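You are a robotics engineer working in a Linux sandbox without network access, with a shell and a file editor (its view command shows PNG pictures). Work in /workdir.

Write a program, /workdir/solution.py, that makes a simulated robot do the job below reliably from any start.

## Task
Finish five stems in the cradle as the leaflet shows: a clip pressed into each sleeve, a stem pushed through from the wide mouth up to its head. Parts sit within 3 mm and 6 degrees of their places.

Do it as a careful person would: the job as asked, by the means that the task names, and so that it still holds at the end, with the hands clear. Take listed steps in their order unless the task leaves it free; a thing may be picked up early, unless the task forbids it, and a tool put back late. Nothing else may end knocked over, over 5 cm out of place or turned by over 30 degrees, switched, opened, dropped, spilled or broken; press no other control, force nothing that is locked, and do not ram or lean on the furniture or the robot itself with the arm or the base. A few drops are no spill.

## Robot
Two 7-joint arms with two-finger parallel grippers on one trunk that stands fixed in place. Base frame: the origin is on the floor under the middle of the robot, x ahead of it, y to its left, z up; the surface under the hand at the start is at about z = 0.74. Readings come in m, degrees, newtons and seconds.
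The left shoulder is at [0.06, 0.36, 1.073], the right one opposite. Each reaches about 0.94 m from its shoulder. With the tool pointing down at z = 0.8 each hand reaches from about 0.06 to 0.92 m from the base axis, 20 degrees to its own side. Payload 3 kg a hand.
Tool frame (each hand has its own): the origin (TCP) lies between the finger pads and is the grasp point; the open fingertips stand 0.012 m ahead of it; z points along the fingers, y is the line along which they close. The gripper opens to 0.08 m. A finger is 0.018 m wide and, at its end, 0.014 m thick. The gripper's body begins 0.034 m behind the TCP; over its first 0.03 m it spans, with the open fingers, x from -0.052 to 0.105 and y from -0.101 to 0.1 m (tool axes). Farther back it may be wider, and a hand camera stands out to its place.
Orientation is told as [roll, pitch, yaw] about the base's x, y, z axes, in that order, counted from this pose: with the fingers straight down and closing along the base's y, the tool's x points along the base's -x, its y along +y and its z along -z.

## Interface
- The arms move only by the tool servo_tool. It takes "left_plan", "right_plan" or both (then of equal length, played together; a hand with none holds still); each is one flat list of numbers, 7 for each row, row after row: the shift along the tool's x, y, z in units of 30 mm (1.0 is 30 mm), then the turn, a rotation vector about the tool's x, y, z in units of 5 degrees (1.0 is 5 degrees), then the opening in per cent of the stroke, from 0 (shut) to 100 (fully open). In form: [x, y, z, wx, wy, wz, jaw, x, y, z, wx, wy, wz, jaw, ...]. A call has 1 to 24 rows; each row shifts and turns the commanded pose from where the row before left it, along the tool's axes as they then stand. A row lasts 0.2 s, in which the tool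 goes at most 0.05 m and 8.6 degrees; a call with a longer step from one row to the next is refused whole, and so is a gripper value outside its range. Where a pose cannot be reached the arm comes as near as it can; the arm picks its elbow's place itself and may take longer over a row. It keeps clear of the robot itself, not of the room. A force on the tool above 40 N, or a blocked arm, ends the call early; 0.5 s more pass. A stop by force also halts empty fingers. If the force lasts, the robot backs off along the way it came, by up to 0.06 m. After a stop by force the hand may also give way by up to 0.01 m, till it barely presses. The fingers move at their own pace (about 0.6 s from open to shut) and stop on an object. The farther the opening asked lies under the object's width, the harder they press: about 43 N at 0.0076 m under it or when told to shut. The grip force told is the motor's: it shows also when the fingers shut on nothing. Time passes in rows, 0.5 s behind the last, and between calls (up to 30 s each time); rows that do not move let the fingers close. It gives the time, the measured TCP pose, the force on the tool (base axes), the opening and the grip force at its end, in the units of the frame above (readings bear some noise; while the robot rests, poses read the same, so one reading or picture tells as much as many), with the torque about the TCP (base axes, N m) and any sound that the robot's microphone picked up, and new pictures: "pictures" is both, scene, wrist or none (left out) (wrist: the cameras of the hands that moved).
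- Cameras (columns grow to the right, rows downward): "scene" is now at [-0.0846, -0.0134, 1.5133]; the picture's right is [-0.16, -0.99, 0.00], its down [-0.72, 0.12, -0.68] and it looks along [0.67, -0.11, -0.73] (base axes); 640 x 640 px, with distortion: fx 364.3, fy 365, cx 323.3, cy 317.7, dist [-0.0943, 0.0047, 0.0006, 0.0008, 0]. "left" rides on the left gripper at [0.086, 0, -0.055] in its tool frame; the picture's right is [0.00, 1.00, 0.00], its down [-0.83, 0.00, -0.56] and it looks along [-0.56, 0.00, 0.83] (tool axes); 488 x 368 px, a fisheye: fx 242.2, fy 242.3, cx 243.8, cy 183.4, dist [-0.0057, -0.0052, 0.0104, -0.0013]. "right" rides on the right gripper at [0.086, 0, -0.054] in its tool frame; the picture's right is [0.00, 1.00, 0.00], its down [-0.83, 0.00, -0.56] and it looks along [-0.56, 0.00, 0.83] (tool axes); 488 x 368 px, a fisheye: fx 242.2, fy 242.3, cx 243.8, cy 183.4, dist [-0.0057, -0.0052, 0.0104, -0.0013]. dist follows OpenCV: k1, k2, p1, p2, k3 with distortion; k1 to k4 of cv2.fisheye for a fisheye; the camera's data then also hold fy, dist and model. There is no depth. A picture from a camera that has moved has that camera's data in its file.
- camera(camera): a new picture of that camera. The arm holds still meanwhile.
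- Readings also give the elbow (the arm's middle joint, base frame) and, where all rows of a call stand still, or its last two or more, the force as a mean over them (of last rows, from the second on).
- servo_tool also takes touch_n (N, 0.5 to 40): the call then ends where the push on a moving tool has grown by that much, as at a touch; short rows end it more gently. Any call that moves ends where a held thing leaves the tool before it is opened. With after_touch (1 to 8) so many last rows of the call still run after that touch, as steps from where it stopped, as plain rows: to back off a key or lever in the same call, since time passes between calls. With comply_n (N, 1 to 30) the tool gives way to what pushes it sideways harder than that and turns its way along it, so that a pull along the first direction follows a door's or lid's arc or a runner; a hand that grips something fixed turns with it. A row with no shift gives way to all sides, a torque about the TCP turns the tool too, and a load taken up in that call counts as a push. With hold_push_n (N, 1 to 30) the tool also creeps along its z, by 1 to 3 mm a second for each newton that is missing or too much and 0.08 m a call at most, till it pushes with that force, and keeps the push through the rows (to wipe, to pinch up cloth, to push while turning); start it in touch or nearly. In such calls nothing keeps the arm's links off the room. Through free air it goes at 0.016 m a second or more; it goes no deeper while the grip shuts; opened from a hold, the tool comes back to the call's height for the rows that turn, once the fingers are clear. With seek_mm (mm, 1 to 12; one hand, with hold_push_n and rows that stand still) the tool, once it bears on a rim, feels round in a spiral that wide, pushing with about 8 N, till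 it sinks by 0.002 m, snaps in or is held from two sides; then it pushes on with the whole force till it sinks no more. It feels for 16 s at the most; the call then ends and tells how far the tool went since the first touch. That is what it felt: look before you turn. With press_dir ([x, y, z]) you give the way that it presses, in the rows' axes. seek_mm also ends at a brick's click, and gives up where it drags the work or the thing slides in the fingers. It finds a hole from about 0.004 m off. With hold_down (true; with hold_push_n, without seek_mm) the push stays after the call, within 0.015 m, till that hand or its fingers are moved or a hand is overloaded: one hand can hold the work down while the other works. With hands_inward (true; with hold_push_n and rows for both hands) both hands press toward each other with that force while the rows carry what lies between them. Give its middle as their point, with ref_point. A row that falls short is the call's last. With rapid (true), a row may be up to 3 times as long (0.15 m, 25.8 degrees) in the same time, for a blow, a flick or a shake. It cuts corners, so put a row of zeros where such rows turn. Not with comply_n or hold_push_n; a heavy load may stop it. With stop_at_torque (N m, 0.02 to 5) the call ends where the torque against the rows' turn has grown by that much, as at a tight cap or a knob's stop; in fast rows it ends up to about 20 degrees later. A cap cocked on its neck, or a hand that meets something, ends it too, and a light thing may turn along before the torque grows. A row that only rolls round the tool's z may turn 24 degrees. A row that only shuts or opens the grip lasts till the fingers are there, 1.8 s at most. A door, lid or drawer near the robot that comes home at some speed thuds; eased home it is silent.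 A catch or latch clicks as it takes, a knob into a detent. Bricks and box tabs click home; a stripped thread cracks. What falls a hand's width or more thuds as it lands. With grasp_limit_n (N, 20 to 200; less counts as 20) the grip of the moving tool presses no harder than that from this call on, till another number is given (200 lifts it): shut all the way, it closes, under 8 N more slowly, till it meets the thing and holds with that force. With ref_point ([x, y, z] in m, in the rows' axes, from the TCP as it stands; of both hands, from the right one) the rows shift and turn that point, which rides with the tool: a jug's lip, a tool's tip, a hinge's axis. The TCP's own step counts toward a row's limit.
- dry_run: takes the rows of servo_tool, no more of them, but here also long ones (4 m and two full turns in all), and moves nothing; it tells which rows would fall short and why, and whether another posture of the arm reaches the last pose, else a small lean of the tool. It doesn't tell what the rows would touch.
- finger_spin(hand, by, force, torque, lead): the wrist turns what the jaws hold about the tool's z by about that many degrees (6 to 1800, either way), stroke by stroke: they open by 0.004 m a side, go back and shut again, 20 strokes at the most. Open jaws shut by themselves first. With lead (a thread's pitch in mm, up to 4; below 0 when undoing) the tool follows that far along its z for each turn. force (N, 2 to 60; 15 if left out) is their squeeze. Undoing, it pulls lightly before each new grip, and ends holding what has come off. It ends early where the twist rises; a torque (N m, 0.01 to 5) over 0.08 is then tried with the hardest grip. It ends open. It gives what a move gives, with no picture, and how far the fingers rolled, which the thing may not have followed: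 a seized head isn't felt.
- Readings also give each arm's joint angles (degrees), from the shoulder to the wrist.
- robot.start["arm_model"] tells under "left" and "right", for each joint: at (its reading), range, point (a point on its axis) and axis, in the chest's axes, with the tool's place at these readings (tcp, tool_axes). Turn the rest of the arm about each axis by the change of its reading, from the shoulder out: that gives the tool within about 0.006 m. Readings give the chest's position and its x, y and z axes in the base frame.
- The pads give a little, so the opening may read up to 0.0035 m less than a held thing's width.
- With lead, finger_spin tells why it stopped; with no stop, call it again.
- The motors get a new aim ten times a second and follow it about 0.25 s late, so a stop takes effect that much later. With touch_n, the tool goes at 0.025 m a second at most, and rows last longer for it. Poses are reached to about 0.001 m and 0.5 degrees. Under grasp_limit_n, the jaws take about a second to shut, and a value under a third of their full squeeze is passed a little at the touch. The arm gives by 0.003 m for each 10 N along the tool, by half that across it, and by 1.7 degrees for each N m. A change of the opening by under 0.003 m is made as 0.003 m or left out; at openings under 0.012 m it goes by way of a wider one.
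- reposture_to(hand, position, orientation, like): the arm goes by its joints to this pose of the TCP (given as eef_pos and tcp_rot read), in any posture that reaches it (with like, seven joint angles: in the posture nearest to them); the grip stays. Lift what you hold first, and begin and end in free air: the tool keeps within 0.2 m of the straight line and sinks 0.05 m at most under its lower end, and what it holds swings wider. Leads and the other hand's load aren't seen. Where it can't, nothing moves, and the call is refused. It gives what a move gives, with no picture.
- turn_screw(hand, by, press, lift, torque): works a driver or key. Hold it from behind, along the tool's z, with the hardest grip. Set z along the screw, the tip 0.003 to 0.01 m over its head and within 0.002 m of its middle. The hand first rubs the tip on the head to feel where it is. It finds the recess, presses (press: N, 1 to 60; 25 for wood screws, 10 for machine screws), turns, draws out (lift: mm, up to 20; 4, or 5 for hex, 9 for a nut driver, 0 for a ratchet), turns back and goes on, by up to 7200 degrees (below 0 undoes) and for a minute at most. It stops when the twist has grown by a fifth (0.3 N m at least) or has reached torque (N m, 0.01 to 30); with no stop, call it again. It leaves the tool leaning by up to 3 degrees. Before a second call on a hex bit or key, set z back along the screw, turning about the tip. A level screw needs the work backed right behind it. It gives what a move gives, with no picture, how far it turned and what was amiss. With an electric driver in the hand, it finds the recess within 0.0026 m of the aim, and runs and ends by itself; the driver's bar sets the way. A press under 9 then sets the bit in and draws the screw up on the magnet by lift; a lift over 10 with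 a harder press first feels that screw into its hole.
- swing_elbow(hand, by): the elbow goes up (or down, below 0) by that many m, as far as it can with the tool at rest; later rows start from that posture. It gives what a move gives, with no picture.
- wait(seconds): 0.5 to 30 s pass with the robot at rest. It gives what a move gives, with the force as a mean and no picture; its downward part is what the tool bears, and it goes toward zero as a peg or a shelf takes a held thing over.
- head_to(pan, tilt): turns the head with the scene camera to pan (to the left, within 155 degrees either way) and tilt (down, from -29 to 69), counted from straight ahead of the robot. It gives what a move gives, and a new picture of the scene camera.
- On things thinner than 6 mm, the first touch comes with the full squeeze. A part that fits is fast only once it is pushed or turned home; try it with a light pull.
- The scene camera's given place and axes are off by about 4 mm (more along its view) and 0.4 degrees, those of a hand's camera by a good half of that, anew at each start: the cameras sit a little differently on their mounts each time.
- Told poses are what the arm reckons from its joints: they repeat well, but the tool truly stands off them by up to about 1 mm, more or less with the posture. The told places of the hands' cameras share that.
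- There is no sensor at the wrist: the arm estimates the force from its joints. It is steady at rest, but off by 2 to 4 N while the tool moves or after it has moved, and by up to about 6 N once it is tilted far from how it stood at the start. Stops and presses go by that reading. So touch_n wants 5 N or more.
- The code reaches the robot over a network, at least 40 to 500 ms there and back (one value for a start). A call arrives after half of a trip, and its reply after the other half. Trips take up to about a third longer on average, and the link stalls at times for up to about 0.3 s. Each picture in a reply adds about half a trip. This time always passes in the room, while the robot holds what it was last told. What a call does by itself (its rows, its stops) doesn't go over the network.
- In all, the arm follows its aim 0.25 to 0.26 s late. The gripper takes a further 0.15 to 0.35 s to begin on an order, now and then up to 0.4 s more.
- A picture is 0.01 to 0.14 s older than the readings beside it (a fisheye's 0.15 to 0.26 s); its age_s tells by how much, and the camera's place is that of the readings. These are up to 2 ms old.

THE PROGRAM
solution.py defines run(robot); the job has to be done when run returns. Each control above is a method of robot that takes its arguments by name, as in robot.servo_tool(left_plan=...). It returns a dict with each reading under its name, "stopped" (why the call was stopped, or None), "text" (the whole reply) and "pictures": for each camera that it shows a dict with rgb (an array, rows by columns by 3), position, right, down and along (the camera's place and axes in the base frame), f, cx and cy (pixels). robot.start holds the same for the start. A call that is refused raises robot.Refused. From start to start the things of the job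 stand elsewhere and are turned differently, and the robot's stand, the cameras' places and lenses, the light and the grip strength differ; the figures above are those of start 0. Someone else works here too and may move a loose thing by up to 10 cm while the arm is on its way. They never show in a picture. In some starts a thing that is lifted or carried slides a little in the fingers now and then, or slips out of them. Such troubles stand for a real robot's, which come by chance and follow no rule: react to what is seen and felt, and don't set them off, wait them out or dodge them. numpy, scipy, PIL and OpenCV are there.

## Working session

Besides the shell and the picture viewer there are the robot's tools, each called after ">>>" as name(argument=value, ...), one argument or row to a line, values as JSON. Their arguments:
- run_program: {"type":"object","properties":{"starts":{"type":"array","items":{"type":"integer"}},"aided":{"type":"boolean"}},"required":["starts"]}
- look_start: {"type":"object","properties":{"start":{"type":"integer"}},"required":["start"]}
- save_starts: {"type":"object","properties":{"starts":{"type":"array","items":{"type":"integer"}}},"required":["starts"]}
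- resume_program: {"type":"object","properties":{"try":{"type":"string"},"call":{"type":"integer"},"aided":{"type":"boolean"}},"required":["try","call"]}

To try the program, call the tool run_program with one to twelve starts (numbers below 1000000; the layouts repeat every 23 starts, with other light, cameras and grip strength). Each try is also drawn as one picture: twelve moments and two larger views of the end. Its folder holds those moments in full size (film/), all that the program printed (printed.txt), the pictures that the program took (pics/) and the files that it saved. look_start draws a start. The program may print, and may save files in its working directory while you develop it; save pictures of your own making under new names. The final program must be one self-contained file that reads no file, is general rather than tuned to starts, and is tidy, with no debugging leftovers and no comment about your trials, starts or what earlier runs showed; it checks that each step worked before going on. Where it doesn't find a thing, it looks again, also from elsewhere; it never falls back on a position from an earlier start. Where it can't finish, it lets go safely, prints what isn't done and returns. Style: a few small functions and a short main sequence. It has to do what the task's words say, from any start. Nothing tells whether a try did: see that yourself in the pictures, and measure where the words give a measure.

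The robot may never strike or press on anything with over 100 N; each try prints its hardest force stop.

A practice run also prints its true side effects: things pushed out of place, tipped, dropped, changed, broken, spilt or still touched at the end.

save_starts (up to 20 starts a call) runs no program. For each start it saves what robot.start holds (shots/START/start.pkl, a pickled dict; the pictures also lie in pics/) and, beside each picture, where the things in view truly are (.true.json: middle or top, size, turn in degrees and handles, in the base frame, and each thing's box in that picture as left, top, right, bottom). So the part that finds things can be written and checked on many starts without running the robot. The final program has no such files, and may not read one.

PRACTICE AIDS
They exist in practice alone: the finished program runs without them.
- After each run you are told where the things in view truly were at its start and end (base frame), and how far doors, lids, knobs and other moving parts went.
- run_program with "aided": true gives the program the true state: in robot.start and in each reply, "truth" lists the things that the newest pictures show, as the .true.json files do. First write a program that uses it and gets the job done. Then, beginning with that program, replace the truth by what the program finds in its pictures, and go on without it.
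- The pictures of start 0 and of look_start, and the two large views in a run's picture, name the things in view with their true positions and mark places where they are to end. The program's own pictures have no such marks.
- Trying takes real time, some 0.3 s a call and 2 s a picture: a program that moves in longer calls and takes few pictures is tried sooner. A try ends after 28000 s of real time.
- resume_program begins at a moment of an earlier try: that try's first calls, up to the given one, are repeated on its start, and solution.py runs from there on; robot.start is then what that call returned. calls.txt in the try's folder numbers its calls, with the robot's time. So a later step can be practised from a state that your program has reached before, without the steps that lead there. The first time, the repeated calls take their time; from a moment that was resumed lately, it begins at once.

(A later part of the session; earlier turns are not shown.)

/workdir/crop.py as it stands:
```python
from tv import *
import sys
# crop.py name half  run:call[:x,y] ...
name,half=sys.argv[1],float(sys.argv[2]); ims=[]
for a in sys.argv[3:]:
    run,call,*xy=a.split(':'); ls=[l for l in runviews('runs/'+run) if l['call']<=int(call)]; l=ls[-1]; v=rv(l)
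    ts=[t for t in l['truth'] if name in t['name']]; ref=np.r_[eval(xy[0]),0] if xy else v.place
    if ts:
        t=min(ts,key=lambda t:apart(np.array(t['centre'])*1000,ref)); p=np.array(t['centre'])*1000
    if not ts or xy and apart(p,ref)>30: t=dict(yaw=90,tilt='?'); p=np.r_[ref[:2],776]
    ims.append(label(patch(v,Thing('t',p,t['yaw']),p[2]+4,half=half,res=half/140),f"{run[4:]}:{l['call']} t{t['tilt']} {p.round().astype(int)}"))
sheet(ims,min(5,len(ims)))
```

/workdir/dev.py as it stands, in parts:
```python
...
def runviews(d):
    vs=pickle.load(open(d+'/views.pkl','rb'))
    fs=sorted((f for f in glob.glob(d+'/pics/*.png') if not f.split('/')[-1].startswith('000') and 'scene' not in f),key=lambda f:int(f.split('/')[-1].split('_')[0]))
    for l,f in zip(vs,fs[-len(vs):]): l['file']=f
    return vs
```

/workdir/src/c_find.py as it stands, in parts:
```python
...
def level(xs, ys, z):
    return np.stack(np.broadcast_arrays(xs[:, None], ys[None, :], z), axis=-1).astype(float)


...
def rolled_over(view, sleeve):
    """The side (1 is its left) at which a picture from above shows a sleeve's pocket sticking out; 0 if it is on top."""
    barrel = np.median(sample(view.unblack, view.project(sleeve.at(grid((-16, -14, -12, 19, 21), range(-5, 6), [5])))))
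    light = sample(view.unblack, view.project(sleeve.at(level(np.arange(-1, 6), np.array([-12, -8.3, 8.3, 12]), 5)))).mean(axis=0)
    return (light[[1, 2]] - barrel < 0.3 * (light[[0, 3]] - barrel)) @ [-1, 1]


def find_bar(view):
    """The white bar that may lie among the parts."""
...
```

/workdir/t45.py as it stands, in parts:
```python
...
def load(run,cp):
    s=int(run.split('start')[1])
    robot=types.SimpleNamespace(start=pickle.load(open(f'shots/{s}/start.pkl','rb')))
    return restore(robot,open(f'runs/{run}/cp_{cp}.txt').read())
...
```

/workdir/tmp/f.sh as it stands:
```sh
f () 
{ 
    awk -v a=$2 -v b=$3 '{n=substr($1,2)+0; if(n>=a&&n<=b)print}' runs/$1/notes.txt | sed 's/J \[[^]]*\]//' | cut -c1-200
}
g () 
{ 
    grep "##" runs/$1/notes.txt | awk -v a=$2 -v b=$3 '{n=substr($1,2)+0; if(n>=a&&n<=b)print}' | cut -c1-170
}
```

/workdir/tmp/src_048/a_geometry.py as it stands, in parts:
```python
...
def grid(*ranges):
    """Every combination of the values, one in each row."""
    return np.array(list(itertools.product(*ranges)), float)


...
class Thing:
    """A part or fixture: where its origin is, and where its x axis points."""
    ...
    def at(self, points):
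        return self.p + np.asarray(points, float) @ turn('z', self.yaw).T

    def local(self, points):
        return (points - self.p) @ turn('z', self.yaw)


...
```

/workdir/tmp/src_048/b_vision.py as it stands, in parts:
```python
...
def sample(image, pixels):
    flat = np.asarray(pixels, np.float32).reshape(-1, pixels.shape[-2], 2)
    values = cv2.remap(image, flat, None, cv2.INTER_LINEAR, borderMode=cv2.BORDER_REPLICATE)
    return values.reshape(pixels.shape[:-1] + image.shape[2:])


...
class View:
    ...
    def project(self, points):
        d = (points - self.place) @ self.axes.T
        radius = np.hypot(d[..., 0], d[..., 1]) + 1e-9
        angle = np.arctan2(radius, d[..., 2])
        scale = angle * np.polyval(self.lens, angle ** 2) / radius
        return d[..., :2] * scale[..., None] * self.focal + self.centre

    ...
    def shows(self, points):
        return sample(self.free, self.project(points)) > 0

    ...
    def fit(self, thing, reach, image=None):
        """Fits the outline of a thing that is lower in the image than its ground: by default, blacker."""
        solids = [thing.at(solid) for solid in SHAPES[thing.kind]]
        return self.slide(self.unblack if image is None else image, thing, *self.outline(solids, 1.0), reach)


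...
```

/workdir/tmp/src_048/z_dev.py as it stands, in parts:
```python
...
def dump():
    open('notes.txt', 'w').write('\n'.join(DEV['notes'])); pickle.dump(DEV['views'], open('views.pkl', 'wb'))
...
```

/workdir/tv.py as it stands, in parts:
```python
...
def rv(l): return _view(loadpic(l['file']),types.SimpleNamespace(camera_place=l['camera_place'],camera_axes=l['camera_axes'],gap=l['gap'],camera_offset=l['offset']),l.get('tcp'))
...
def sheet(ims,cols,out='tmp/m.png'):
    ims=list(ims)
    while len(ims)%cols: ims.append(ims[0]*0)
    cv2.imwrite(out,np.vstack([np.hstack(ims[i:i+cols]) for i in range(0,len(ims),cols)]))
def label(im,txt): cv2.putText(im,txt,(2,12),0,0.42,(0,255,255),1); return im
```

```bash
cd /workdir; cat > t62.py <<'E'
from tv import *
res=pickle.load(open('tmp/sleeves.pkl','rb'))
out=[]; cache={}
for run,l,t,d in res:
    if l['file'] not in cache: cache={l['file']:rv(l)}
    v=cache[l['file']]
    p=np.array(t['centre'])*1000
    if 14<t['tilt']<35 or 55<t['tilt']<100: continue
    z=775.5 if p[2]>765 else 747.9 if p[2]<753 else 755.9
    p=v.place+(p-v.place)*(v.place[2]-z)/(v.place[2]-p[2])
    s=Thing('sleeve',p,t['yaw'])
    if not v.shows(s.at(grid((-30,0,30),(-10,10),[0]))).all(): continue
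    s=v.fit(s,[3,2,3])
    pat=sample(v.light,v.project(s.at(level(np.arange(-36,36.1,0.5),np.arange(-16,16.1,0.5),7))))
    pat5=sample(v.unblack,v.project(s.at(level(np.arange(-36,36.1,0.5),np.arange(-16,16.1,0.5),5))))
    out.append(dict(run=run[5:],call=l['call'],tag=l.get('tag'),tilt=t['tilt'],d=s.local(v.place),s=s.score,z=z,pat=pat,pat5=pat5,ro=rolled_over(v,s)))
pickle.dump(out,open('tmp/sl_pat.pkl','wb')); print(len(out))
E
time python t62.py
cat > t63.py <<'E'
from tv import *
out=pickle.load(open('tmp/sl_pat.pkl','rb'))
X=np.arange(-36,36.1,0.5); Y=np.arange(-16,16.1,0.5)
def box(p,x0,x1,y0,y1): return p[(X>=x0)&(X<=x1)][:,(Y>=y0)&(Y<=y1)]
def hole(o):
    p=o['pat']; h=box(p,-1.5,5,-2,2).mean()
    ref=np.median(np.r_[box(p,-22,-11,-2.5,2.5).ravel(),box(p,18,26,-2.5,2.5).ravel()])
    ref=min(np.percentile(box(p,-22,-11,-3,3).mean(axis=0),30),np.percentile(box(p,18,27,-3,3).mean(axis=0),30))
    return ref-h
for name,sel in (('up loose',lambda o:o['tilt']<12 and o['z']<770),('up seated',lambda o:o['tilt']<12 and o['z']>770),('42',lambda o:35<o['tilt']<55),('117',lambda o:100<o['tilt']<140),('180',lambda o:o['tilt']>160)):
    s=[o for o in out if sel(o)]; h=np.array([hole(o) for o in s])
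    if len(s): print(name,len(s),np.percentile(h,[0,1,5,25,50,75,95,100]).round(2).tolist(),'ro',np.mean([o['ro']!=0 for o in s]).round(3))
s=sorted([o for o in out if o['tilt']<12],key=hole)[:16]+[o for o in out if o['tilt']>100][:8]+[o for o in out if 35<o['tilt']<55 and o['z']<770][:8]
ims=[]
for o in s:
    im=np.uint8(np.clip((o['pat']-2.6)*110,0,255)); im=cv2.cvtColor(cv2.resize(im,None,fx=2.6,fy=2.6,interpolation=cv2.INTER_CUBIC),cv2.COLOR_GRAY2BGR)
    label(im,f"{o['run'][:3]}_{o['run'][9:]}:{o['call']} t{o['tilt']} {hole(o):.2f}"); cv2.putText(im,str(o['d'].round().astype(int))+f" {o['ro']}",(2,26),0,0.42,(0,255,255),1); ims.append(im)
sheet(ims,8)
E
python t63.py
```

```text
1005
up loose 353 [-0.65, -0.29, -0.25, 0.14, 0.28, 0.4, 0.56, 0.69] ro 0.17
up seated 611 [-0.37, -0.15, -0.13, -0.05, 0.28, 0.4, 0.61, 0.8] ro 0.421
42 19 [-0.49, -0.48, -0.47, -0.44, -0.37, -0.15, 0.14, 0.18] ro 0.895
117 20 [-0.99, -0.99, -0.97, -0.8, -0.46, -0.18, -0.14, -0.08] ro 0.5
180 2 [-0.89, -0.89, -0.86, -0.74, -0.58, -0.42, -0.3, -0.27] ro 0.0
real	0m22.909s
user	0m22.288s
sys	0m0.224s
```

View /workdir/tmp/m.png

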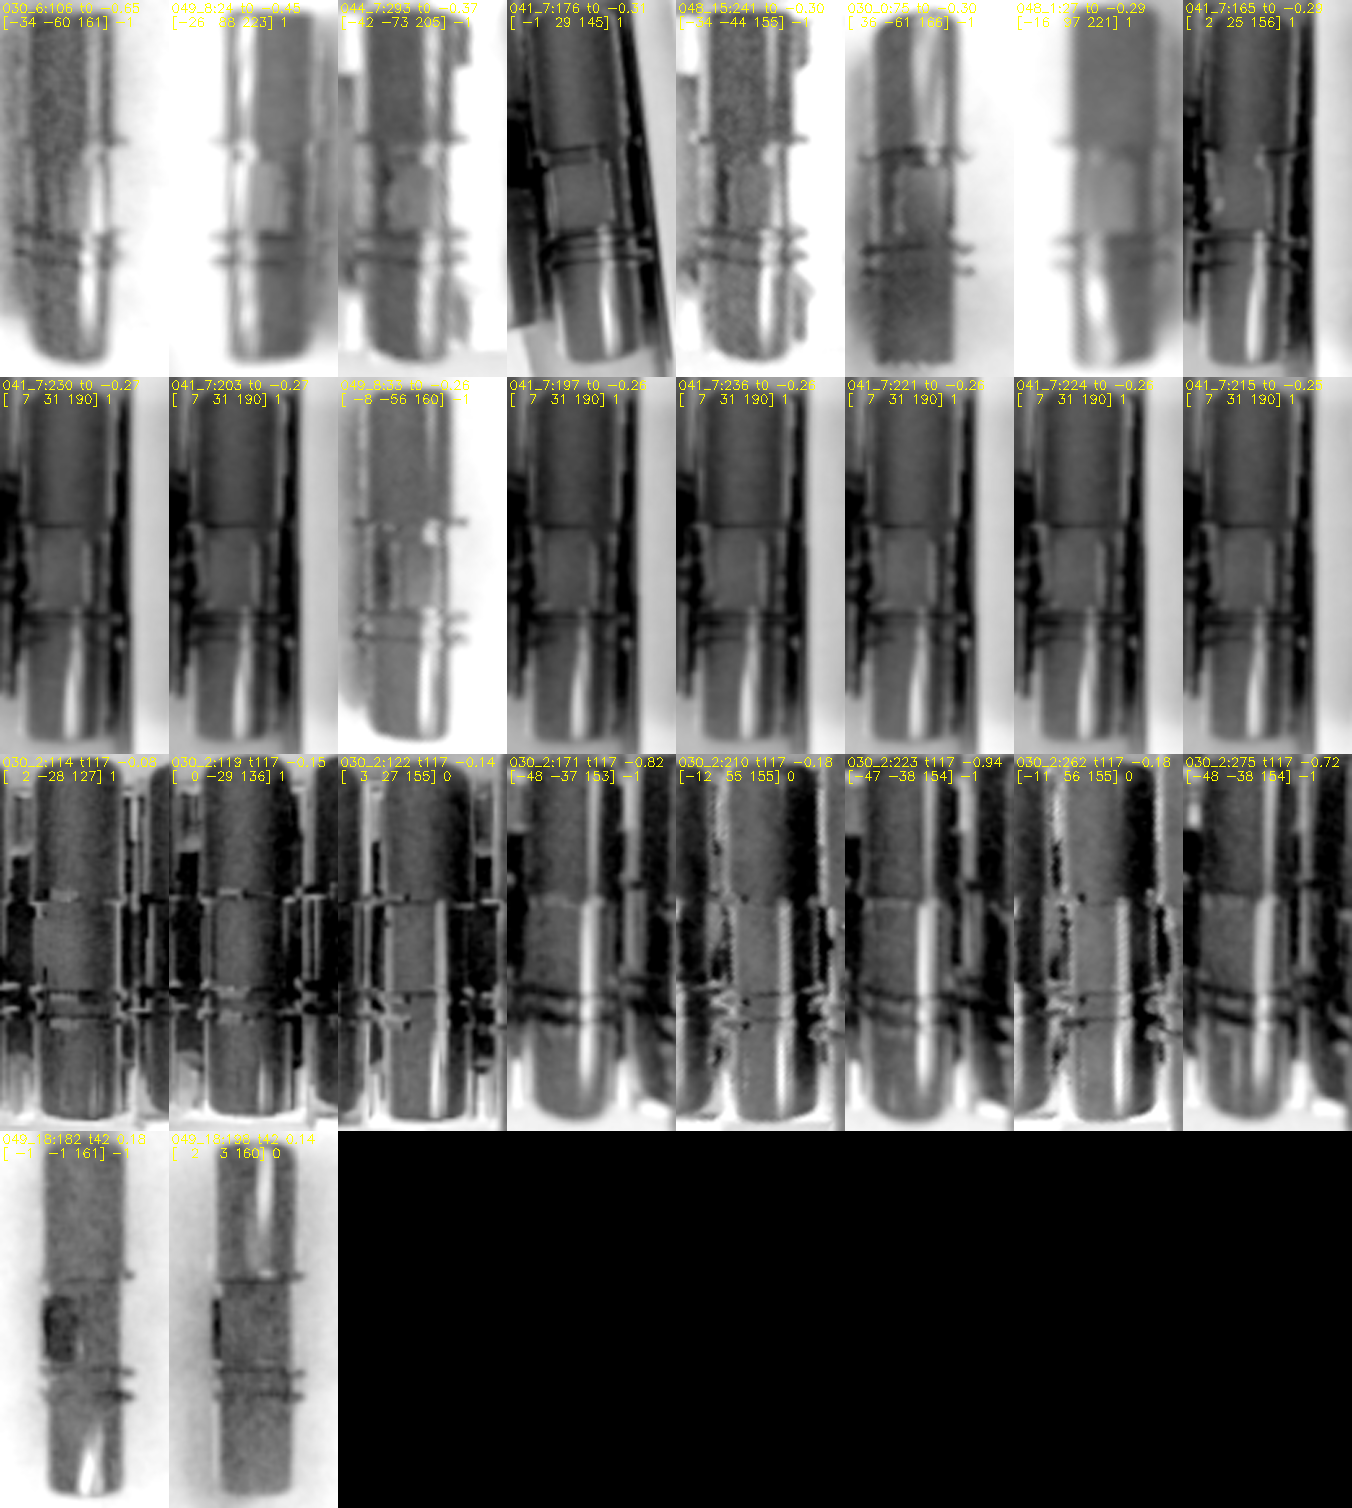

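```bash
cd /workdir; sed -i "s/^out=pickle.load(open('tmp\/sl_pat.pkl','rb'))/out=[o for o in pickle.load(open('tmp\/sl_pat.pkl','rb')) if abs(o['d'][1])<14 and abs(o['d'][0])<25]/" t63.py; python t63.py
```

```text
up loose 212 [0.07, 0.11, 0.18, 0.29, 0.38, 0.48, 0.57, 0.69] ro 0.009
up seated 242 [0.08, 0.1, 0.19, 0.26, 0.32, 0.36, 0.42, 0.49] ro 0.041
42 2 [0.14, 0.14, 0.14, 0.15, 0.16, 0.17, 0.18, 0.18] ro 0.5
180 1 [-0.27, -0.27, -0.27, -0.27, -0.27, -0.27, -0.27, -0.27] ro 0.0
```

View /workdir/tmp/m.png

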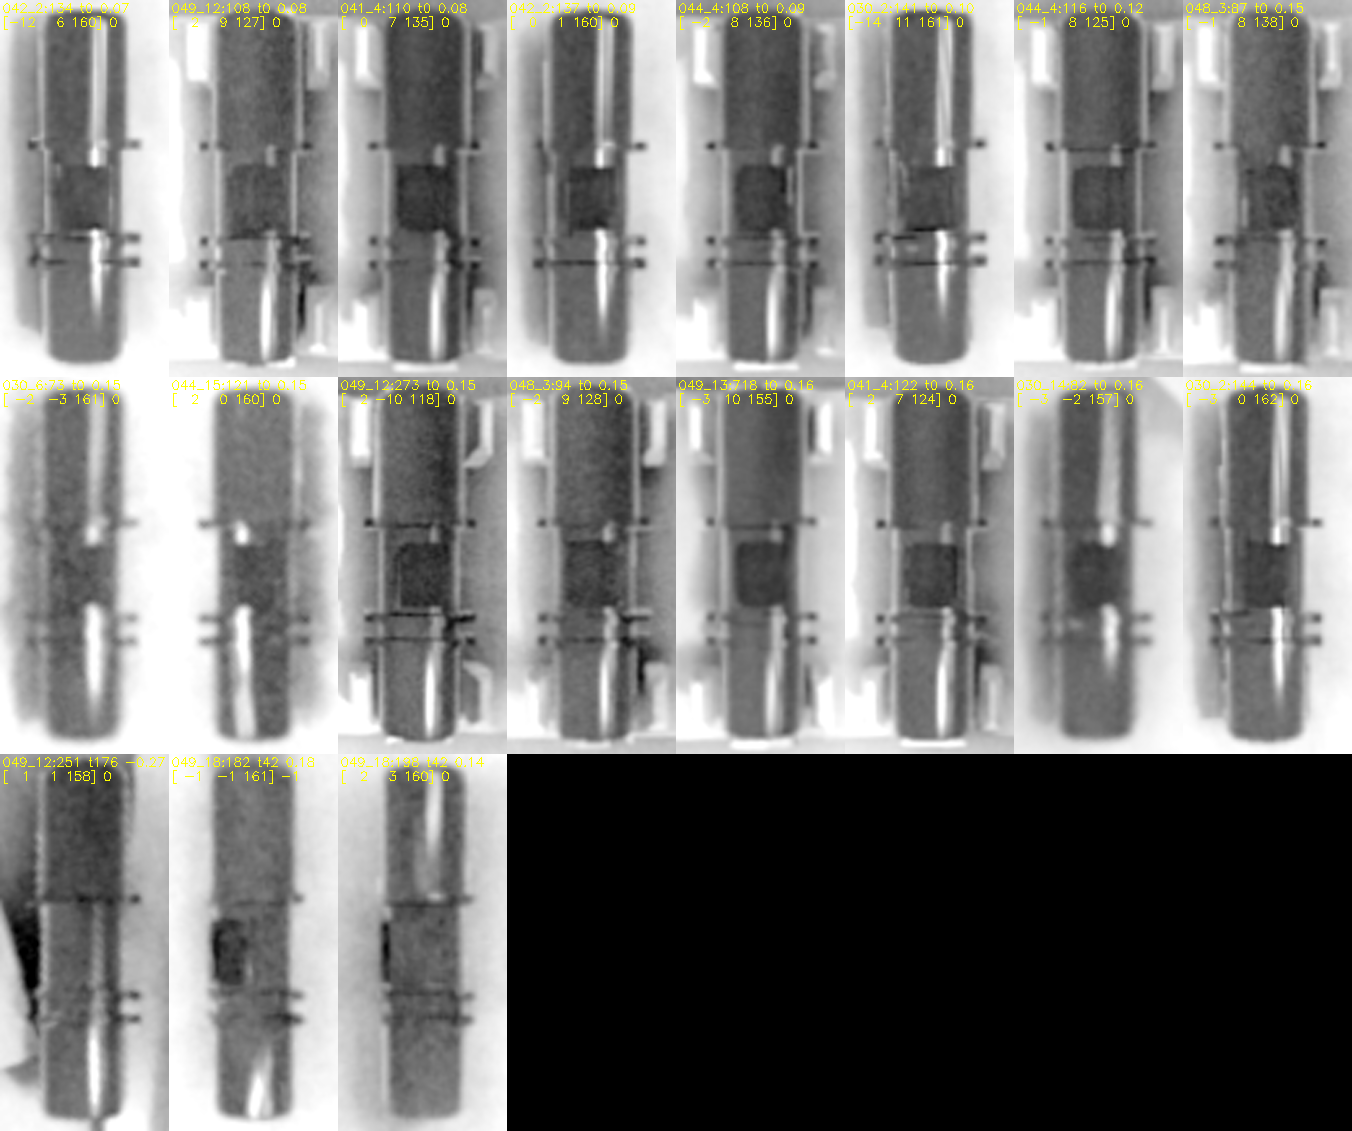

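```bash
cd /workdir; . tmp/f.sh; f 049_start18 291 325 | cut -c1-150; g 049_start18 325 530 | grep -v "## press " | cut -c1-150 | head -50
```

```text
[291] l 6 [581.1 -59.6 813.6] [   0.2   -0.1 -135.2] F [ 1.8 -1.8 -0.2] gap 79.6    
[292] l 2 [580.6 -60.1 763.1] [   0.2   -0.1 -135.2] F [ 1.5 -0.5  2. ] gap 79.6  {'touch_n': 8}  
[293] l 2 [580.6 -60.  763. ] [   0.3   -0.1 -135.2] F [ 1.5 -0.5  2.1] gap 79.6    
[294] ## inspect clip [635.9  -2.9 742.5] -66 s0.65 err [-0.1  1.1  0.5] -0 left 22s
[294] ## plan 3.1 left [-90.  20.   0.] o19 -> GOAL [680.1  35.2 785.5] 90 0s
[295] l 8 [637.8  -2.2 815.7] [   0.1   19.9 -156.3] F [ 2.8 -1.1  1.5] gap 18.7    
[296] l 2 [637.8  -2.7 765.9] [   0.1   19.9 -156.3] F [ 1.1 -1.1  1.9] gap 18.7  {'touch_n': 6}  
[297] l 2 [638.2  -1.5 765.9] [   0.1   19.9 -156.3] F [ 1.9 -0.8  1.7] gap 18.7    
[298] l 1 [638.   -1.2 757.4] [   0.1   19.9 -156.3] F [ 1.2 -1.3  1.7] gap 18.7  {'touch_n': 6}  
[299] l 2 [638.4  -1.8 757.1] [   0.1   19.9 -156.3] F [ 1.6 -1.5  1.1] gap 18.7    
[300] l 1 [638.4  -1.8 757.2] [   0.1   19.9 -156.3] F [ 1.6 -1.6  1. ] gap 10.3  {'grasp_limit_n': 30}  
[301] l 3 [638.6  -2.  781.8] [   0.1   19.9 -156.3] F [ 1.6 -1.1  1.4] gap 10.3    
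[301] ## take True gap 10.3 16s
[302] l 24 [680.6  34.9 815.6] [ 0.1 19.9 -0.4] F [ 2.1 -0.7 -0.4] gap 10.3    
[303] l 2 [680.7  35.  815.7] [ 0.1 19.9  0.1] F [ 1.8 -1.9 -0.2] gap 10.3    
[304] ## in_hand clip [682.8  35.  801. ] 90 s0.72 err [-1.2 -0.  -0. ] -0 shift [-0.   0.3 -0. ] 0s
[305] l 2 [677.6  35.1 802. ] [ 0.1 19.9  0.1] F [ 1.8 -0.2 -0.2] gap 10.3    
[306] l 2 [678.   34.9 803. ] [ 0.1 19.9  0.1] F [ 1.  -0.6 -0.5] gap 10.3    
[307] l 2 [677.6  35.3 800.5] [ 0.1 19.9  0.1] F [ 1.4  0.3 -1.2] gap 10.3    
[308] l 3 [677.7  34.6 798.3] [ 0.1 19.9  0.1] F [-0.8  0.8  3.4] gap 10.3    
[309] l 2 [677.6  34.6 798.1] [ 0.  19.7  0.1] F [-0.2  0.6  8.9] gap 10.3    
[310] l 2 [677.6  34.6 798. ] [-0.1 19.6  0. ] F [-2.5  0.4 14.6] gap 10.3    
[311] l 2 [677.6  34.6 797.9] [-0.2 19.4  0. ] F [-1.6 -0.8 20. ] gap 10.3    
[312] l 2 [677.6  34.6 797.8] [-0.2 19.3  0. ] F [-5.1  0.9 26.7] gap 10.3    
[313] l 5 [677.5  34.6 800.5] [ 0.1 19.9  0.1] F [ 1.6 -1.6 -0.7] gap 10.3    
[313] ## press False [677.6  35.3 800.5]
[314] l 1 [677.7  34.7 802.8] [ 0.1 19.9  0.1] F [ 1.8 -2.  -0.8] gap 10.3    
[315] l 2 [678.8  34.7 803.7] [ 0.1 19.9  0.1] F [ 2.3 -1.  -1.2] gap 10.3    
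[316] l 2 [678.6  35.8 802.5] [ 0.1 19.9  0.1] F [ 1.8 -0.8  0.6] gap 10.3    
[317] l 2 [678.5  34.9 803.5] [ 0.1 19.9  0.1] F [ 1.  -1.8 -0.4] gap 10.3    
[318] l 2 [678.5  34.8 800.3] [ 0.1 19.9  0.1] F [ 1.7 -1.8 -0.1] gap 10.3    
[319] l 3 [678.6  34.6 798.7] [ 0.1 19.9  0. ] F [-0.9 -0.6  5.9] gap 10.3    
[320] l 2 [678.6  34.7 798.5] [ 0.  19.7  0. ] F [-1.8  0.3 10.8] gap 10.3    
[321] l 2 [678.5  34.6 798.3] [ 0.  19.7  0.1] F [-3.5  1.2 14.9] gap 10.3    
[322] l 2 [678.6  34.4 798.2] [-0.1 19.6  0. ] F [-5.8  0.9 20.6] gap 10.3    
[323] l 2 [678.6  34.5 797.9] [-0.1 19.4  0.1] F [-6.6  2.2 26. ] gap 10.3    
[324] l 5 [679.1  35.6 800.4] [ 0.1 19.9  0.1] F [ 1.6 -1.  -0.9] gap 10.3    
[324] ## press False [678.5  34.8 800.3]
[325] l 1 [679.1  35.7 803.3] [ 0.1 19.9  0.1] F [ 0.2 -1.4  0.1] gap 10.3    
[356] ## MISHAP in press_clip
[373] ## check_sleeves [[0.1, -0.6], [0.4, -0.5], [0.3, 0.6], [0.0, -1.3], [-0.5, -0.3]] 8s
[373] ## recover  41s
[377] ## inspect clip [554.4 238.  742.5] -21 s0.71 no truth left 13s
[377] ## plan 0.3 left [90. 30.  0.] o19 -> GOAL [860.5  35.9 785.5] 90 0s
[386] ## take True gap 10.3 17s
[390] ## in_hand clip [849.6  35.1 802.6] 90 s0.69 no truth shift [ 0.  -0.3  0. ] 0s
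[402] ## press_clip snap [859.9  33.8 775.5] 55s
[406] ## inspect clip [893.3 197.7 742.5] -113 s0.63 no truth left 5s
[406] ## plan 3.8 left [-67.5  30.    0. ] o21 -> clip [570.  233.8 742.5] 30 0s
[412] ## take False gap 0.0 7s
[420] ## inspect clip face down [631.2 233.8 742.5] 90 s0.60 no truth left 11s
[420] ## plan 0.0 left [ 90. -22.   0.] o19 -> clip on its side [631.2 233.8 742.5] 90 0s
[427] ## take True gap 10.3 9s
[436] ## inspect clip on its side [632.5 233.5 743.8] 90 s0.69 err [-0.5  0.5 -0.2] -0 left 6s
[436] ## plan 0.0 left [ 90. -22.   0.] o19 -> clip on its side [632.5 233.5 743.8] 90 0s
[441] ## take True gap 10.3 6s
[450] ## inspect clip [633.1 234.6 742.5] 91 s0.70 err [0.1 0.6 0.5] -0 left 5s
[450] ## plan 0.1 left [90. 20.  0.] o19 -> GOAL [726.2  35.8 785.5] 90 0s
[458] ## take True gap 10.3 9s
[461] ## in_hand clip [721.7  36.1 801.2] 90 s0.83 err [-0.3  1.1 -0.8] 0 shift [-0.   1.2 -0. ] 0s
[510] ## MISHAP in press_clip
[523] ## check_sleeves [[0.1, -0.6], [0.4, -0.5], [0.3, 0.6], [0.0, -1.3], [-0.5, -0.3]] 4s
[523] ## recover  15s
[527] ## inspect clip [627.6 233.7 742.5] 90 s0.67 err [-0.4  0.7  0.5] -0 left 5s
[527] ## plan 0.1 left [90. 20.  0.] o19 -> GOAL [726.2  35.8 785.5] 90 0s
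```

```bash
cd /workdir; . tmp/f.sh; g 049_start18 218 294 | cut -c1-150; cat > t64.py <<'E'
from tv import *
import sys
ls=runviews('runs/'+sys.argv[1]); name=sys.argv[2]
for l in ls:
    if int(sys.argv[3])<=l['call']<=int(sys.argv[4]):
        print(l['call'],' | '.join(f"{(np.array(t['centre'])*1000).round().astype(int)} y{t['yaw']:.0f} t{t['tilt']}" for t in l['truth'] if name in t['name']))
E
python t64.py 049_start18 clip 270 380; python t64.py 049_start18 sleeve 300 310; python crop.py clip 22 049_start18:294:636,-3 049_start18:304:683,35;  f 049_start18 326 360 | cut -c1-120
```

```text
[221] ## inspect clip [751.9  76.1 750.5] 175 s0.69 err [-0.1  0.1  0.5] 1 left 6s
[221] ## plan 4.9 left [97.5  0.   0. ] o19 -> clip [670.  233.8 742.5] 150 1s
[227] ## take True gap 10.6 16s
[242] ## inspect clip [668.9 231.6 742.5] 151 s0.65 err [-1.1  0.6  0.5] 1 left 12s
[242] ## plan 0.1 left [90. 20.  0.] o19 -> GOAL [815.4  36.2 785.5] 90 0s
[248] ## take True gap 10.3 16s
[251] ## in_hand clip [813.5  35.9 801.8] 90 s0.61 err [ 0.5 -0.1 -0.2] 1 shift [ 0.  -1.4  0. ] 0s
[261] ## press True [816.3  35.5 799.8]
[263] ## press_clip snap [814.9  33.8 775.5] 107s
[267] ## inspect clip [785.5 215.2 742.5] -174 s0.64 err [-0.5  0.2  0.5] 0 left 11s
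[267] ## plan 0.1 left [90. 20.  0.] o19 -> GOAL [769.3  36.  785.5] 90 0s
[273] ## take True gap 10.3 17s
[276] ## in_hand clip [765.8  35.8 800.7] 90 s0.80 err [-1.2  0.8 -0.3] -1 shift [0.  0.1 0. ] 0s
[284] ## press True [771.9  35.1 800.2]
[286] ## press_clip snap [769.9  33.8 775.5] 58s
[294] ## inspect clip [635.9  -2.9 742.5] -66 s0.65 err [-0.1  1.1  0.5] -0 left 22s
[294] ## plan 3.1 left [-90.  20.   0.] o19 -> GOAL [680.1  35.2 785.5] 90 0s
276 [893 198 742] y-113 t0 | [815  36 784] y90 t0 | [555 237 742] y-20 t0 | [767  35 801] y91 t0 | [636  -4 742] y-66 t180 | [597  83 746] y-90 t0
290 [815  36 784] y90 t0 | [555 237 742] y-20 t0 | [770  35 784] y91 t0 | [636  -4 742] y-66 t180 | [597  83 746] y-90 t0
294 [815  36 784] y90 t0 | [555 237 742] y-20 t0 | [770  35 784] y91 t0 | [636  -4 742] y-66 t180 | [597  83 746] y-90 t0
304 [815  36 784] y90 t0 | [555 237 742] y-20 t0 | [770  35 784] y91 t0 | [684  35 801] y90 t180 | [597  83 746] y-90 t0
370 
373 
377 
304 [680  33 776] y90 t0 | [815  34 776] y90 t0 | [727  33 777] y90 t47 | [860  34 776] y90 t0 | [770  33 776] y90 t0
[326] l 2 [676.7  34.8 802.7] [ 0.1 19.9  0.1] F [1.3 0.  0.9] gap 10.3    
[327] l 2 [676.6  34.9 802.6] [ 0.1 19.9  0.1] F [1.3 0.  0.8] gap 10.3    
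[328] l 2 [676.6  34.8 802.7] [ 0.1 19.9  0.1] F [1.2 0.  0.9] gap 10.3    
[329] l 2 [677.2  35.9 803.4] [ 0.1 19.9  0.1] F [ 1.5 -0.2  0.3] gap 10.3    
[330] l 2 [677.3  34.9 803.4] [ 0.1 19.9  0.1] F [ 1.  -0.4  0.3] gap 10.3    
[331] l 2 [677.3  35.1 800.8] [ 0.1 19.9  0.1] F [ 1.5 -0.2 -0.8] gap 10.3    
[332] l 3 [677.   35.  798.4] [ 0.  19.8  0. ] F [ 1.4 -0.6  5.2] gap 10.3    
[333] l 2 [677.   35.1 798.3] [ 0.  19.7  0. ] F [0.8 0.3 9. ] gap 10.3    
[334] l 2 [677.4  35.  798.2] [ 0.  19.6  0.1] F [-1.9  1.7 14.8] gap 10.3    
[335] l 2 [677.5  34.9 798.1] [ 0.  19.5  0.1] F [-2.4  2.9 20.2] gap 10.3    
[336] l 2 [677.5  34.9 798. ] [-0.1 19.4  0.1] F [-4.4  2.3 25.9] gap 10.3    
[337] l 5 [677.3  35.  800.4] [ 0.1 19.9  0.1] F [ 1.9 -1.3  0. ] gap 10.3    
[337] ## press False [677.3  35.1 800.8]
[338] l 1 [677.   35.1 803.7] [ 0.1 19.9  0.1] F [ 1.9 -1.   0.3] gap 10.3    
[339] l 2 [677.9  36.1 803.5] [ 0.1 19.9  0.1] F [ 2.1 -1.   0.1] gap 10.3    
[340] l 2 [677.9  36.  800.2] [ 0.1 19.9  0.1] F [ 2.1 -0.6  0.2] gap 10.3    
[341] l 3 [677.6  35.6 798.1] [ 0.1 19.8  0.1] F [-1.1  0.6  5.7] gap 10.3    
[342] l 2 [677.6  35.5 798. ] [ 0.  19.7  0. ] F [-0.5 -0.3  8.7] gap 10.3    
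[343] l 2 [677.6  35.6 797.9] [-0.1 19.6  0. ] F [-2.5 -0.8 14.5] gap 10.3    
[344] l 2 [677.7  35.5 797.8] [-0.1 19.6  0. ] F [-5.6  0.7 20.7] gap 10.3    
[345] l 2 [677.9  35.5 797.6] [-0.1 19.5  0. ] F [-7.3  0.1 26.1] gap 10.3    
[346] l 5 [677.8  35.7 800.2] [ 0.1 19.9  0.1] F [ 0.6 -0.6 -0.5] gap 10.3    
[346] ## press False [677.9  36.  800.2]
[347] l 1 [677.4  35.8 803.1] [ 0.1 19.9  0.1] F [ 1.4 -0.3 -0.7] gap 10.3    
[348] l 2 [677.9  34.2 803.4] [ 0.1 19.9  0.1] F [ 1.5 -1.  -0.4] gap 10.3    
[349] l 2 [677.9  34.4 801. ] [ 0.1 19.9  0.1] F [ 0.5 -1.  -0.4] gap 10.3    
[350] l 3 [677.9  34.2 798.3] [ 0.1 19.9  0.1] F [-1.1 -0.4  4.7] gap 10.3    
[351] l 2 [677.9  34.2 798.2] [ 0.  19.7  0. ] F [-0.5 -1.2  8. ] gap 10.3    
[352] l 2 [677.9  34.2 798.1] [ 0.  19.6  0.1] F [-3.4  0.1 14.3] gap 10.3    
[353] l 2 [678.   34.2 798. ] [-0.1 19.6  0. ] F [-5.5 -0.3 19.9] gap 10.3    
[354] l 2 [678.   34.2 797.9] [-0.1 19.4  0.1] F [-5.8  0.7 25.2] gap 10.3    
[355] l 5 [678.   34.4 800.5] [ 0.1 19.9  0.1] F [ 2.3 -0.3  0.6] gap 10.3    
[355] ## press False [677.9  34.4 801. ]
[356] l 1 [677.7  34.5 803.8] [ 0.1 19.9  0.1] F [ 1.8 -0.9  0. ] gap 10.3    
[356] ## MISHAP in press_clip
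[357] l 9 [629.5 234.  815.7] [ 0.1 20.   0.1] F [ 1.8 -1.   0.7] gap 10.3    
[358] l 2 [629.6 233.3 757.2] [ 0.1 20.   0.1] F [-0.3 -0.5  1.2] gap 10.3  {'touch_n': 6} stopped in row 2 (left hand):
[359] l 1 [629.8 233.2 757.2] [ 0.1 19.9  0.1] F [-1.8 -0.1  5.6] gap 10.3  {'touch_n': 6}  
[360] l 2 [630.5 233.4 757.4] [ 0.  19.9  0. ] F [-2.4 -1.4  7.7] gap 10.3    
```

View /workdir/tmp/m.png

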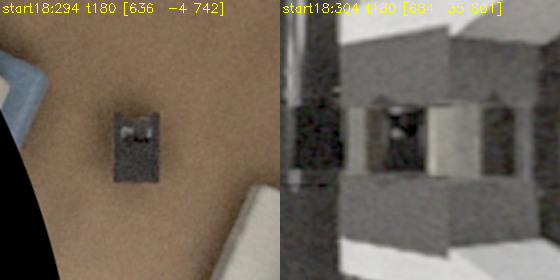

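```bash
cd /workdir; cat t48.py t50.py; . tmp/f.sh; g 049_start13 230 760 | grep -v "## press " | cut -c1-140 | head -70
```

```text
from tv import *
import collections
data=[]
for run in sorted(glob.glob('runs/0[1234]*_start*')):
  if not os.path.exists(run+'/views.pkl'): continue
  try: ls=runviews(run)
  except Exception as e: continue
  for l in ls:
    if l.get('tag')=='clip' and 'camera_place' in l and l.get('truth'):
        try: v=rv(l)
        except Exception as e: continue
        ts=[t for t in l['truth'] if t['name']=='roller clip']
        if not ts: continue
        t=min(ts,key=lambda t:apart(np.array(t['centre'])*1000,v.place)); p=np.array(t['centre'])*1000
        if apart(p,v.place)>14 or v.place[2]-p[2]>210 or p[2]>765: continue
        h=round((t['foot_top_z'][1]-t['foot_top_z'][0])*1000); z=740 if t['foot_top_z'][0]<0.745 else 748
        true='end' if h>10 else 'side' if t['tilt']>45 and t['tilt']<135 else 'down' if t['tilt']>135 else 'clip'
        data.append(dict(run=run,call=l['call'],true=true,p=p,z=z,yaw=t['yaw'],l=l))
print(collections.Counter(d['true'] for d in data))
pickle.dump(data,open('tmp/clips.pkl','wb'))
from tv import *
from multiprocessing import Pool
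data=[d for d in pickle.load(open('tmp/clips.pkl','rb'))]
def one(d):
    rs=np.random.RandomState(d['call'])
    v=view=rv(d['l']); seen=Thing('clip',np.r_[d['p'][:2]+rs.uniform(-1,1,2),d['z']+2.5],0)
    f=clip=read_clip(v,seen)
    return (d['true'],f.kind.split()[-1],apart(f.p,d['p']),abs(wrap(f.yaw-d['yaw'])),f.score,d['run'],d['call'])
with Pool(2) as P: R=P.map(one,data)
for x in R:
    if x[0]!=x[1] or x[2]>2.2 or x[3]>5 and x[0]=='clip' or x[0]=='down' or x[4]<0.45: print('     ',x[5],x[6],x[0],x[1],np.round(x[2:5],2).tolist())
r=np.array([x[2:5] for x in R if x[0]=="clip"]); print(np.percentile(r,[5,10,50,90,96],axis=0).round(2).tolist())
for run in sorted(glob.glob('runs/0[234]*_start*')):
  if not os.path.exists(run+'/views.pkl'): continue
  try: ls=runviews(run)
  except Exception: continue
  n=0
  for l in ls:
    if l.get('tag')=='clip' and 'camera_place' in l and l.get('truth'):
        v=rv(l)
        if v.place[2]>900 or any(t['name']=='roller clip' and apart(np.array(t['centre'])*1000,v.place)<25 for t in l['truth']): continue
        places=around(v,745)[110:130,110:130]; im=sample(blur(v.unblack,1),v.project(places)); s=dark_spots(im,5.5)[5:-5,5:-5]; c=np.unravel_index(s.argmax(),s.shape); p=places[5:-5,5:-5][c]
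        n+=1
        if n<3: f=read_clip(v,Thing('clip',np.r_[p[:2],742.5],0)); print('FALSE',run,l['call'],p,round(s.max(),2),f.kind,round(f.score,2))
[234] ## inspect clip [590.2 233.9 742.5] 90 s0.64 err [ 0.2 -0.1  0.5] 0 left 18s
[234] ## plan 0.1 left [90. 20.  0.] o19 -> GOAL [814.2  35.6 785.5] 90 0s
[240] ## take True gap 10.4 10s
[243] ## in_hand clip [811.   37.2 801.2] 90 s0.45 err [0.  0.2 0.2] -0 shift [-0.   0.3  0. ] 0s
[252] ## press_clip snap [814.3  33.5 775.5] 189s
[256] ## inspect clip [ 610.  -122.6  742.5] 139 s0.62 err [1.  0.4 0.5] 1 left 10s
[256] ## plan 0.1 left [90. 20.  0.] o19 -> GOAL [769.6  35.1 785.5] 90 0s
[263] ## take True gap 10.4 14s
[266] ## in_hand clip [765.5  35.3 802.2] 90 s0.37 err [-0.5  0.3  0.2] 1 shift [0.  0.8 0. ] 0s
[275] ## press_clip snap [769.3  33.6 775.5] 49s
[279] ## inspect clip [755.2 -75.5 742.5] -167 s0.61 err [0.2 0.5 0.5] -0 left 10s
[279] ## plan 0.1 right [90. 20.  0.] o19 -> GOAL [724.2  35.2 785.5] 90 0s
[284] ## inspect clip [754.4 -75.3 742.5] -167 s0.67 err [-0.6  0.7  0.5] 0 right 16s
[284] ## plan 0.1 right [90. 20.  0.] o19 -> GOAL [724.2  35.2 785.5] 90 0s
[290] ## take True gap 10.4 21s
[294] ## in_hand clip [721.6  35.2 802.5] 90 s0.78 err [-0.4  0.2  0.5] 0 shift [-0.   0.2 -0. ] 0s
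[304] ## press_clip snap [724.3  33.7 775.5] 83s
[311] ## inspect GONE clip [ 676.6 -103.9  742.5] 0.66 16s
[315] ## inspect clip [588.3  82.9 742.5] -77 s0.41 err [ 2.3 -3.1 -8.5] 2 right 10s
[315] ## plan 3.9 left [75. 10.  0.] o0 -> clip [515.9  63.5 742.5] -77 1s
[324] ## inspect clip [587.7  86.5 742.5] -76 s0.46 err [ 1.7  0.5 -8.5] 3 left 26s
[324] ## plan 3.5 left [75. 10.  0.] o0 -> clip [515.3  67.1 742.5] -76 1s
[328] ## drag  14s
[340] ## inspect clip on its side [588.4  85.6 743.8] 105 s0.50 err [ 2.4 -0.4 -7.2] 105 left 31s
[340] ## plan 3.8 left [-105.   10.    0.] o0 -> clip on its side [516.  105.  743.8] 105 1s
[346] ## drag  16s
[350] ## inspect clip on its side [584.7  86.4 743.8] 103 s0.44 err [-1.3  0.4 -7.2] 104 left 12s
[350] ## plan 2.5 right [-105.   10.    0.] o0 -> clip on its side [534.7  86.4 743.8] 103 1s
[355] ## inspect clip [586.7  87.5 742.5] 17 s0.44 err [ 0.7  1.5 -8.5] 18 right 16s
[355] ## plan 4.0 right [-15.  20.   0.] o0 -> clip [511.7  87.5 742.5] 17 0s
[359] ## drag  15s
[366] ## inspect GONE clip [586.7  87.5 742.5] 0.44 18s
[374] ## inspect clip face down [587.5  87.8 742.5] -172 s0.35 err [ 1.5  1.8 -8.5] -172 right 16s
[374] ## plan 4.3 left [-180.   10.    8.] o0 -> clip face down [512.5  87.8 742.5] -172 1s
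[384] ## inspect clip on its side [588.6  85.4 743.8] 107 s0.51 err [ 2.6 -0.6 -7.2] 107 left 30s
[384] ## plan 5.1 left [-105.   10.    0.] o0 -> clip on its side [513.6  85.4 743.8] 107 1s
[389] ## drag  14s
[393] ## inspect clip [588.3  84.  742.5] -73 s0.40 err [ 3.3 -1.  -8.5] -73 left 9s
[393] ## plan 5.0 left [75. 20.  0.] o0 -> clip [515.8 103.4 742.5] -73 1s
[398] ## drag  7s
[409] ## inspect GONE clip [588.3  84.  742.5] 0.40 16s
[417] ## inspect clip [587.   83.8 742.5] -73 s0.44 err [ 2.  -1.2 -8.5] -72 left 10s
[417] ## plan 3.8 left [75. 20.  0.] o0 -> clip [514.6  64.4 742.5] -73 1s
[427] ## drag  13s
[461] ## inspect clip on its end [585.9  84.6 745.8] 107 s0.51 err [ 1.9 -0.4 -5.2] 108 left 13s
[461] ## plan 2.1 right [-105.  -15.    0.] o0 -> clip on its end [575.9 101.9 749.8] 107 3s
[470] ## inspect clip face down [586.9  87.1 742.5] -166 s0.49 err [ 2.9  2.1 -8.5] -165 right 17s
[470] ## plan 5.0 right [165.  20.   0.] o0 -> clip face down [514.5 106.5 742.5] -166 0s
[481] ## drag  14s
[489] ## inspect clip on its end [583.1  85.  745.8] 98 s0.51 err [ 1.1 -0.  -5.2] 98 right 12s
[489] ## plan 2.2 left [75. 10.  8.] o0 -> clip on its end [563.1  85.  745.8] 98 3s
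[494] ## inspect clip on its end [582.1  87.6 745.8] 103 s0.51 err [ 0.1  2.6 -5.2] 103 left 9s
[494] ## plan 1.4 left [75. 10.  0.] o0 -> clip on its end [562.8  92.8 745.8] 103 1s
[500] ## drag  6s
[504] ## inspect clip on its end [582.6  84.5 745.8] 101 s0.74 err [ 0.6 -0.5 -5.2] 101 left 4s
[504] ## plan 1.6 left [-105.   10.    0.] o0 -> clip on its end [563.3  79.3 745.8] 101 2s
[510] ## drag  8s
[514] ## inspect clip on its end [584.4  83.7 745.8] 102 s0.54 err [ 1.4 -0.3 -5.2] 102 left 6s
[514] ## plan 2.5 left [75. 20.  0.] o0 -> clip on its end [550.6  74.6 745.8] 102 4s
[520] ## drag  7s
[524] ## inspect clip on its end [582.6  86.2 745.8] 101 s0.47 err [-0.4  2.2 -5.2] 101 left 6s
[524] ## plan 2.0 right [-90.  10.   0.] o0 -> clip on its end [565.3  76.2 745.8] 101 3s
[533] ## inspect GONE clip on its end [582.6  86.2 745.8] 0.47 15s
[540] ## inspect GONE clip [583.5  83.8 742.5] 0.36 8s
[544] ## inspect clip [585.3  87.1 742.5] 10 s0.32 err [ 2.3  3.1 -8.5] 10 right 4s
[544] ## plan 3.9 right [-15.  10.   0.] o0 -> clip [532.2 140.2 742.5] 10 1s
[555] ## drag  12s
[567] ## inspect clip face down [585.5  85.7 742.5] 0 s0.42 err [ 2.5  1.7 -8.5] 0 right 15s
[567] ## plan 4.3 right [ 0. 10.  0.] o0 -> clip face down [513.1 105.1 742.5] 0 1s
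[578] ## drag  12s
```

```bash
cd /workdir; . tmp/f.sh; g 049_start13 20 234 | cut -c1-140 | grep -v "in_hand\|## press \|seat_sleeve"; python t64.py 049_start13 clip 0 30 | head -4;  python t64.py 049_start13 clip 195 240; python - <<'E'
from tv import *
ls=runviews('runs/049_start13')
print([t for t in ls[8]['truth'] if 'clip' in t['name'] and t['name']!='roller clip'] or [t for l in ls[:9] for t in l['truth'] if 'clip' in t['name'] and t['name']!='roller clip'][:1])
ims=[]
for l in ls[:9]:
    v=rv(l); b=find_bar(v); print(l['call'],v.place,[(x.p,round(x.yaw),round(x.score,2)) for x in b]); ims.append(v.picture['rgb'][...,::-1].copy())
sheet(ims,3)
E
```

```text
[33] ## inspect sleeve [578.  333.4 747.9] 138 s0.65 err [-0.   0.4 -0.1] 0 left 10s
[33] ## plan 0.8 left [90. 35.  0.] o80 -> GOAL [859.3  33.4 775.5] 90 0s
[39] ## take True gap 67.7 16s
[54] ## inspect sleeve [839.9 339.6 747.9] 110 s0.52 err [-0.1 -0.4 -0.1] 0 left 6s
[54] ## plan 1.3 left [90. 25.  0.] o80 -> GOAL [814.3  33.5 775.5] 90 0s
[63] ## take True gap 67.7 14s
[75] ## inspect sleeve [729.1 237.3 747.9] -99 s0.54 err [ 0.1 -0.7 -0.1] -0 left 6s
[75] ## plan 2.0 left [90. 25.  0.] o80 -> GOAL [769.3  33.6 775.5] 90 0s
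[82] ## take True gap 67.7 15s
[97] ## inspect sleeve [695.4 317.4 747.9] -164 s0.57 err [ 0.4  0.4 -0.1] 1 left 5s
[97] ## plan 0.5 left [90. 25.  0.] o80 -> GOAL [724.3  33.7 775.5] 90 0s
[103] ## take True gap 67.7 11s
[121] ## inspect sleeve [606.  250.4 747.9] 10 s0.57 err [ 0.   0.4 -0.1] 0 left 5s
[121] ## plan 0.5 left [-90.  25.  -0.] o80 -> GOAL [679.3  33.8 775.5] 90 0s
[127] ## take True gap 67.7 12s
[142] ## inspect clip [ 676.6 -103.9  742.5] 139 s0.66 err [0.6 0.1 0.5] 0 left 11s
[142] ## plan 0.3 left [90. 30.  0.] o19 -> GOAL [859.6  35.1 785.5] 90 0s
[147] ## take False gap 0.0 9s
[151] ## inspect clip [616.6 -55.8 742.5] -79 s0.67 err [0.6 0.2 0.5] -0 left 7s
[151] ## plan 0.3 left [90. 30.  0.] o19 -> GOAL [859.6  35.1 785.5] 90 0s
[156] ## take True gap 10.1 12s
[172] ## press_clip snap [859.3  33.4 775.5] 68s
[176] ## inspect clip [648.3 -47.5 742.5] -120 s0.61 err [ 0.3 -0.5  0.5] -0 left 8s
[176] ## plan 0.1 left [ 0. 20.  0.] o15 -> clip [590.   93.6 742.5] 210 1s
[181] ## take True gap 6.5 13s
[201] ## inspect GONE clip [590.   93.6 742.5] 0.00 30s
[205] ## inspect clip [833.5 -39.8 742.5] 73 s0.55 err [0.5 0.2 0.5] -0 left 8s
[205] ## plan 5.2 right [112.5  20.   -4. ] o21 -> clip [590.  233.6 742.5] 90 0s
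[210] ## inspect clip [832.9 -39.4 742.5] 73 s0.65 err [-0.1  0.6  0.5] -0 right 17s
[210] ## plan 5.2 right [112.5  20.   -4. ] o21 -> clip [590.  233.6 742.5] 90 0s
[218] ## take True gap 10.4 16s
[228] ## inspect clip [589.3 234.  742.5] 90 s0.66 err [-0.7 -0.   0.5] 0 right 9s
[228] ## plan 0.1 left [90. 20.  0.] o19 -> GOAL [814.2  35.6 785.5] 90 0s
[234] ## inspect clip [590.2 233.9 742.5] 90 s0.64 err [ 0.2 -0.1  0.5] 0 left 18s
[234] ## plan 0.1 left [90. 20.  0.] o19 -> GOAL [814.2  35.6 785.5] 90 0s
4 [648 -47 742] y-120 t0 | [833 -40 742] y73 t0 | [755 -76 742] y-167 t0 | [ 676 -104  742] y139 t0 | [616 -56 742] y-79 t0
7 [648 -47 742] y-120 t0 | [833 -40 742] y73 t0 | [755 -76 742] y-167 t0 | [ 676 -104  742] y139 t0 | [616 -56 742] y-79 t0
11 [833 -40 742] y73 t0 | [755 -76 742] y-167 t0 | [ 676 -104  742] y139 t0
14 [648 -47 742] y-120 t0 | [833 -40 742] y73 t0 | [755 -76 742] y-167 t0 | [ 676 -104  742] y139 t0 | [616 -56 742] y-79 t0 | [597  83 746] y-90 t0
198 [586  86 751] y-79 t90 | [833 -40 742] y73 t0 | [755 -76 742] y-167 t0 | [ 609 -123  742] y138 t0 | [860  36 784] y90 t0 | [597  83 746] y-90 t0
201 [586  86 751] y-79 t90 | [833 -40 742] y73 t0 | [755 -76 742] y-167 t0 | [ 609 -123  742] y138 t0 | [860  36 784] y90 t0 | [597  83 746] y-90 t0
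205 [586  86 751] y-79 t90 | [833 -40 742] y73 t0 | [755 -76 742] y-167 t0 | [ 609 -123  742] y138 t0 | [860  36 784] y90 t0
210 [586  86 751] y-79 t90 | [833 -40 742] y73 t0 | [755 -76 742] y-167 t0 | [ 609 -123  742] y138 t0 | [860  36 784] y90 t0
228 [586  86 751] y-79 t90 | [590 234 742] y90 t0 | [755 -76 742] y-167 t0 | [860  36 784] y90 t0 | [597  83 746] y-90 t0
234 [586  86 751] y-79 t90 | [590 234 742] y90 t0 | [597  83 746] y-90 t0
[{'name': 'clip bar', 'centre': [0.597, 0.083, 0.746], 'size': [0.18, 0.036, 0.012], 'yaw': -90.0, 'tilt': 0, 'foot_top_z': [0.74, 0.752]}]
4 [ 624.2 -270.8  969.8] []
7 [ 829.8 -269.8  969.8] []
11 [829.9 -70.7 970.4] []
14 [624.7 -70.6 970.9] []
18 [624.3 389.8 969.4] []
21 [830.2 389.6 969.5] []
24 [829.6 169.2 969.8] []
27 [625.2 169.2 970.2] []
30 [769.3 105.9 930.3] []
```

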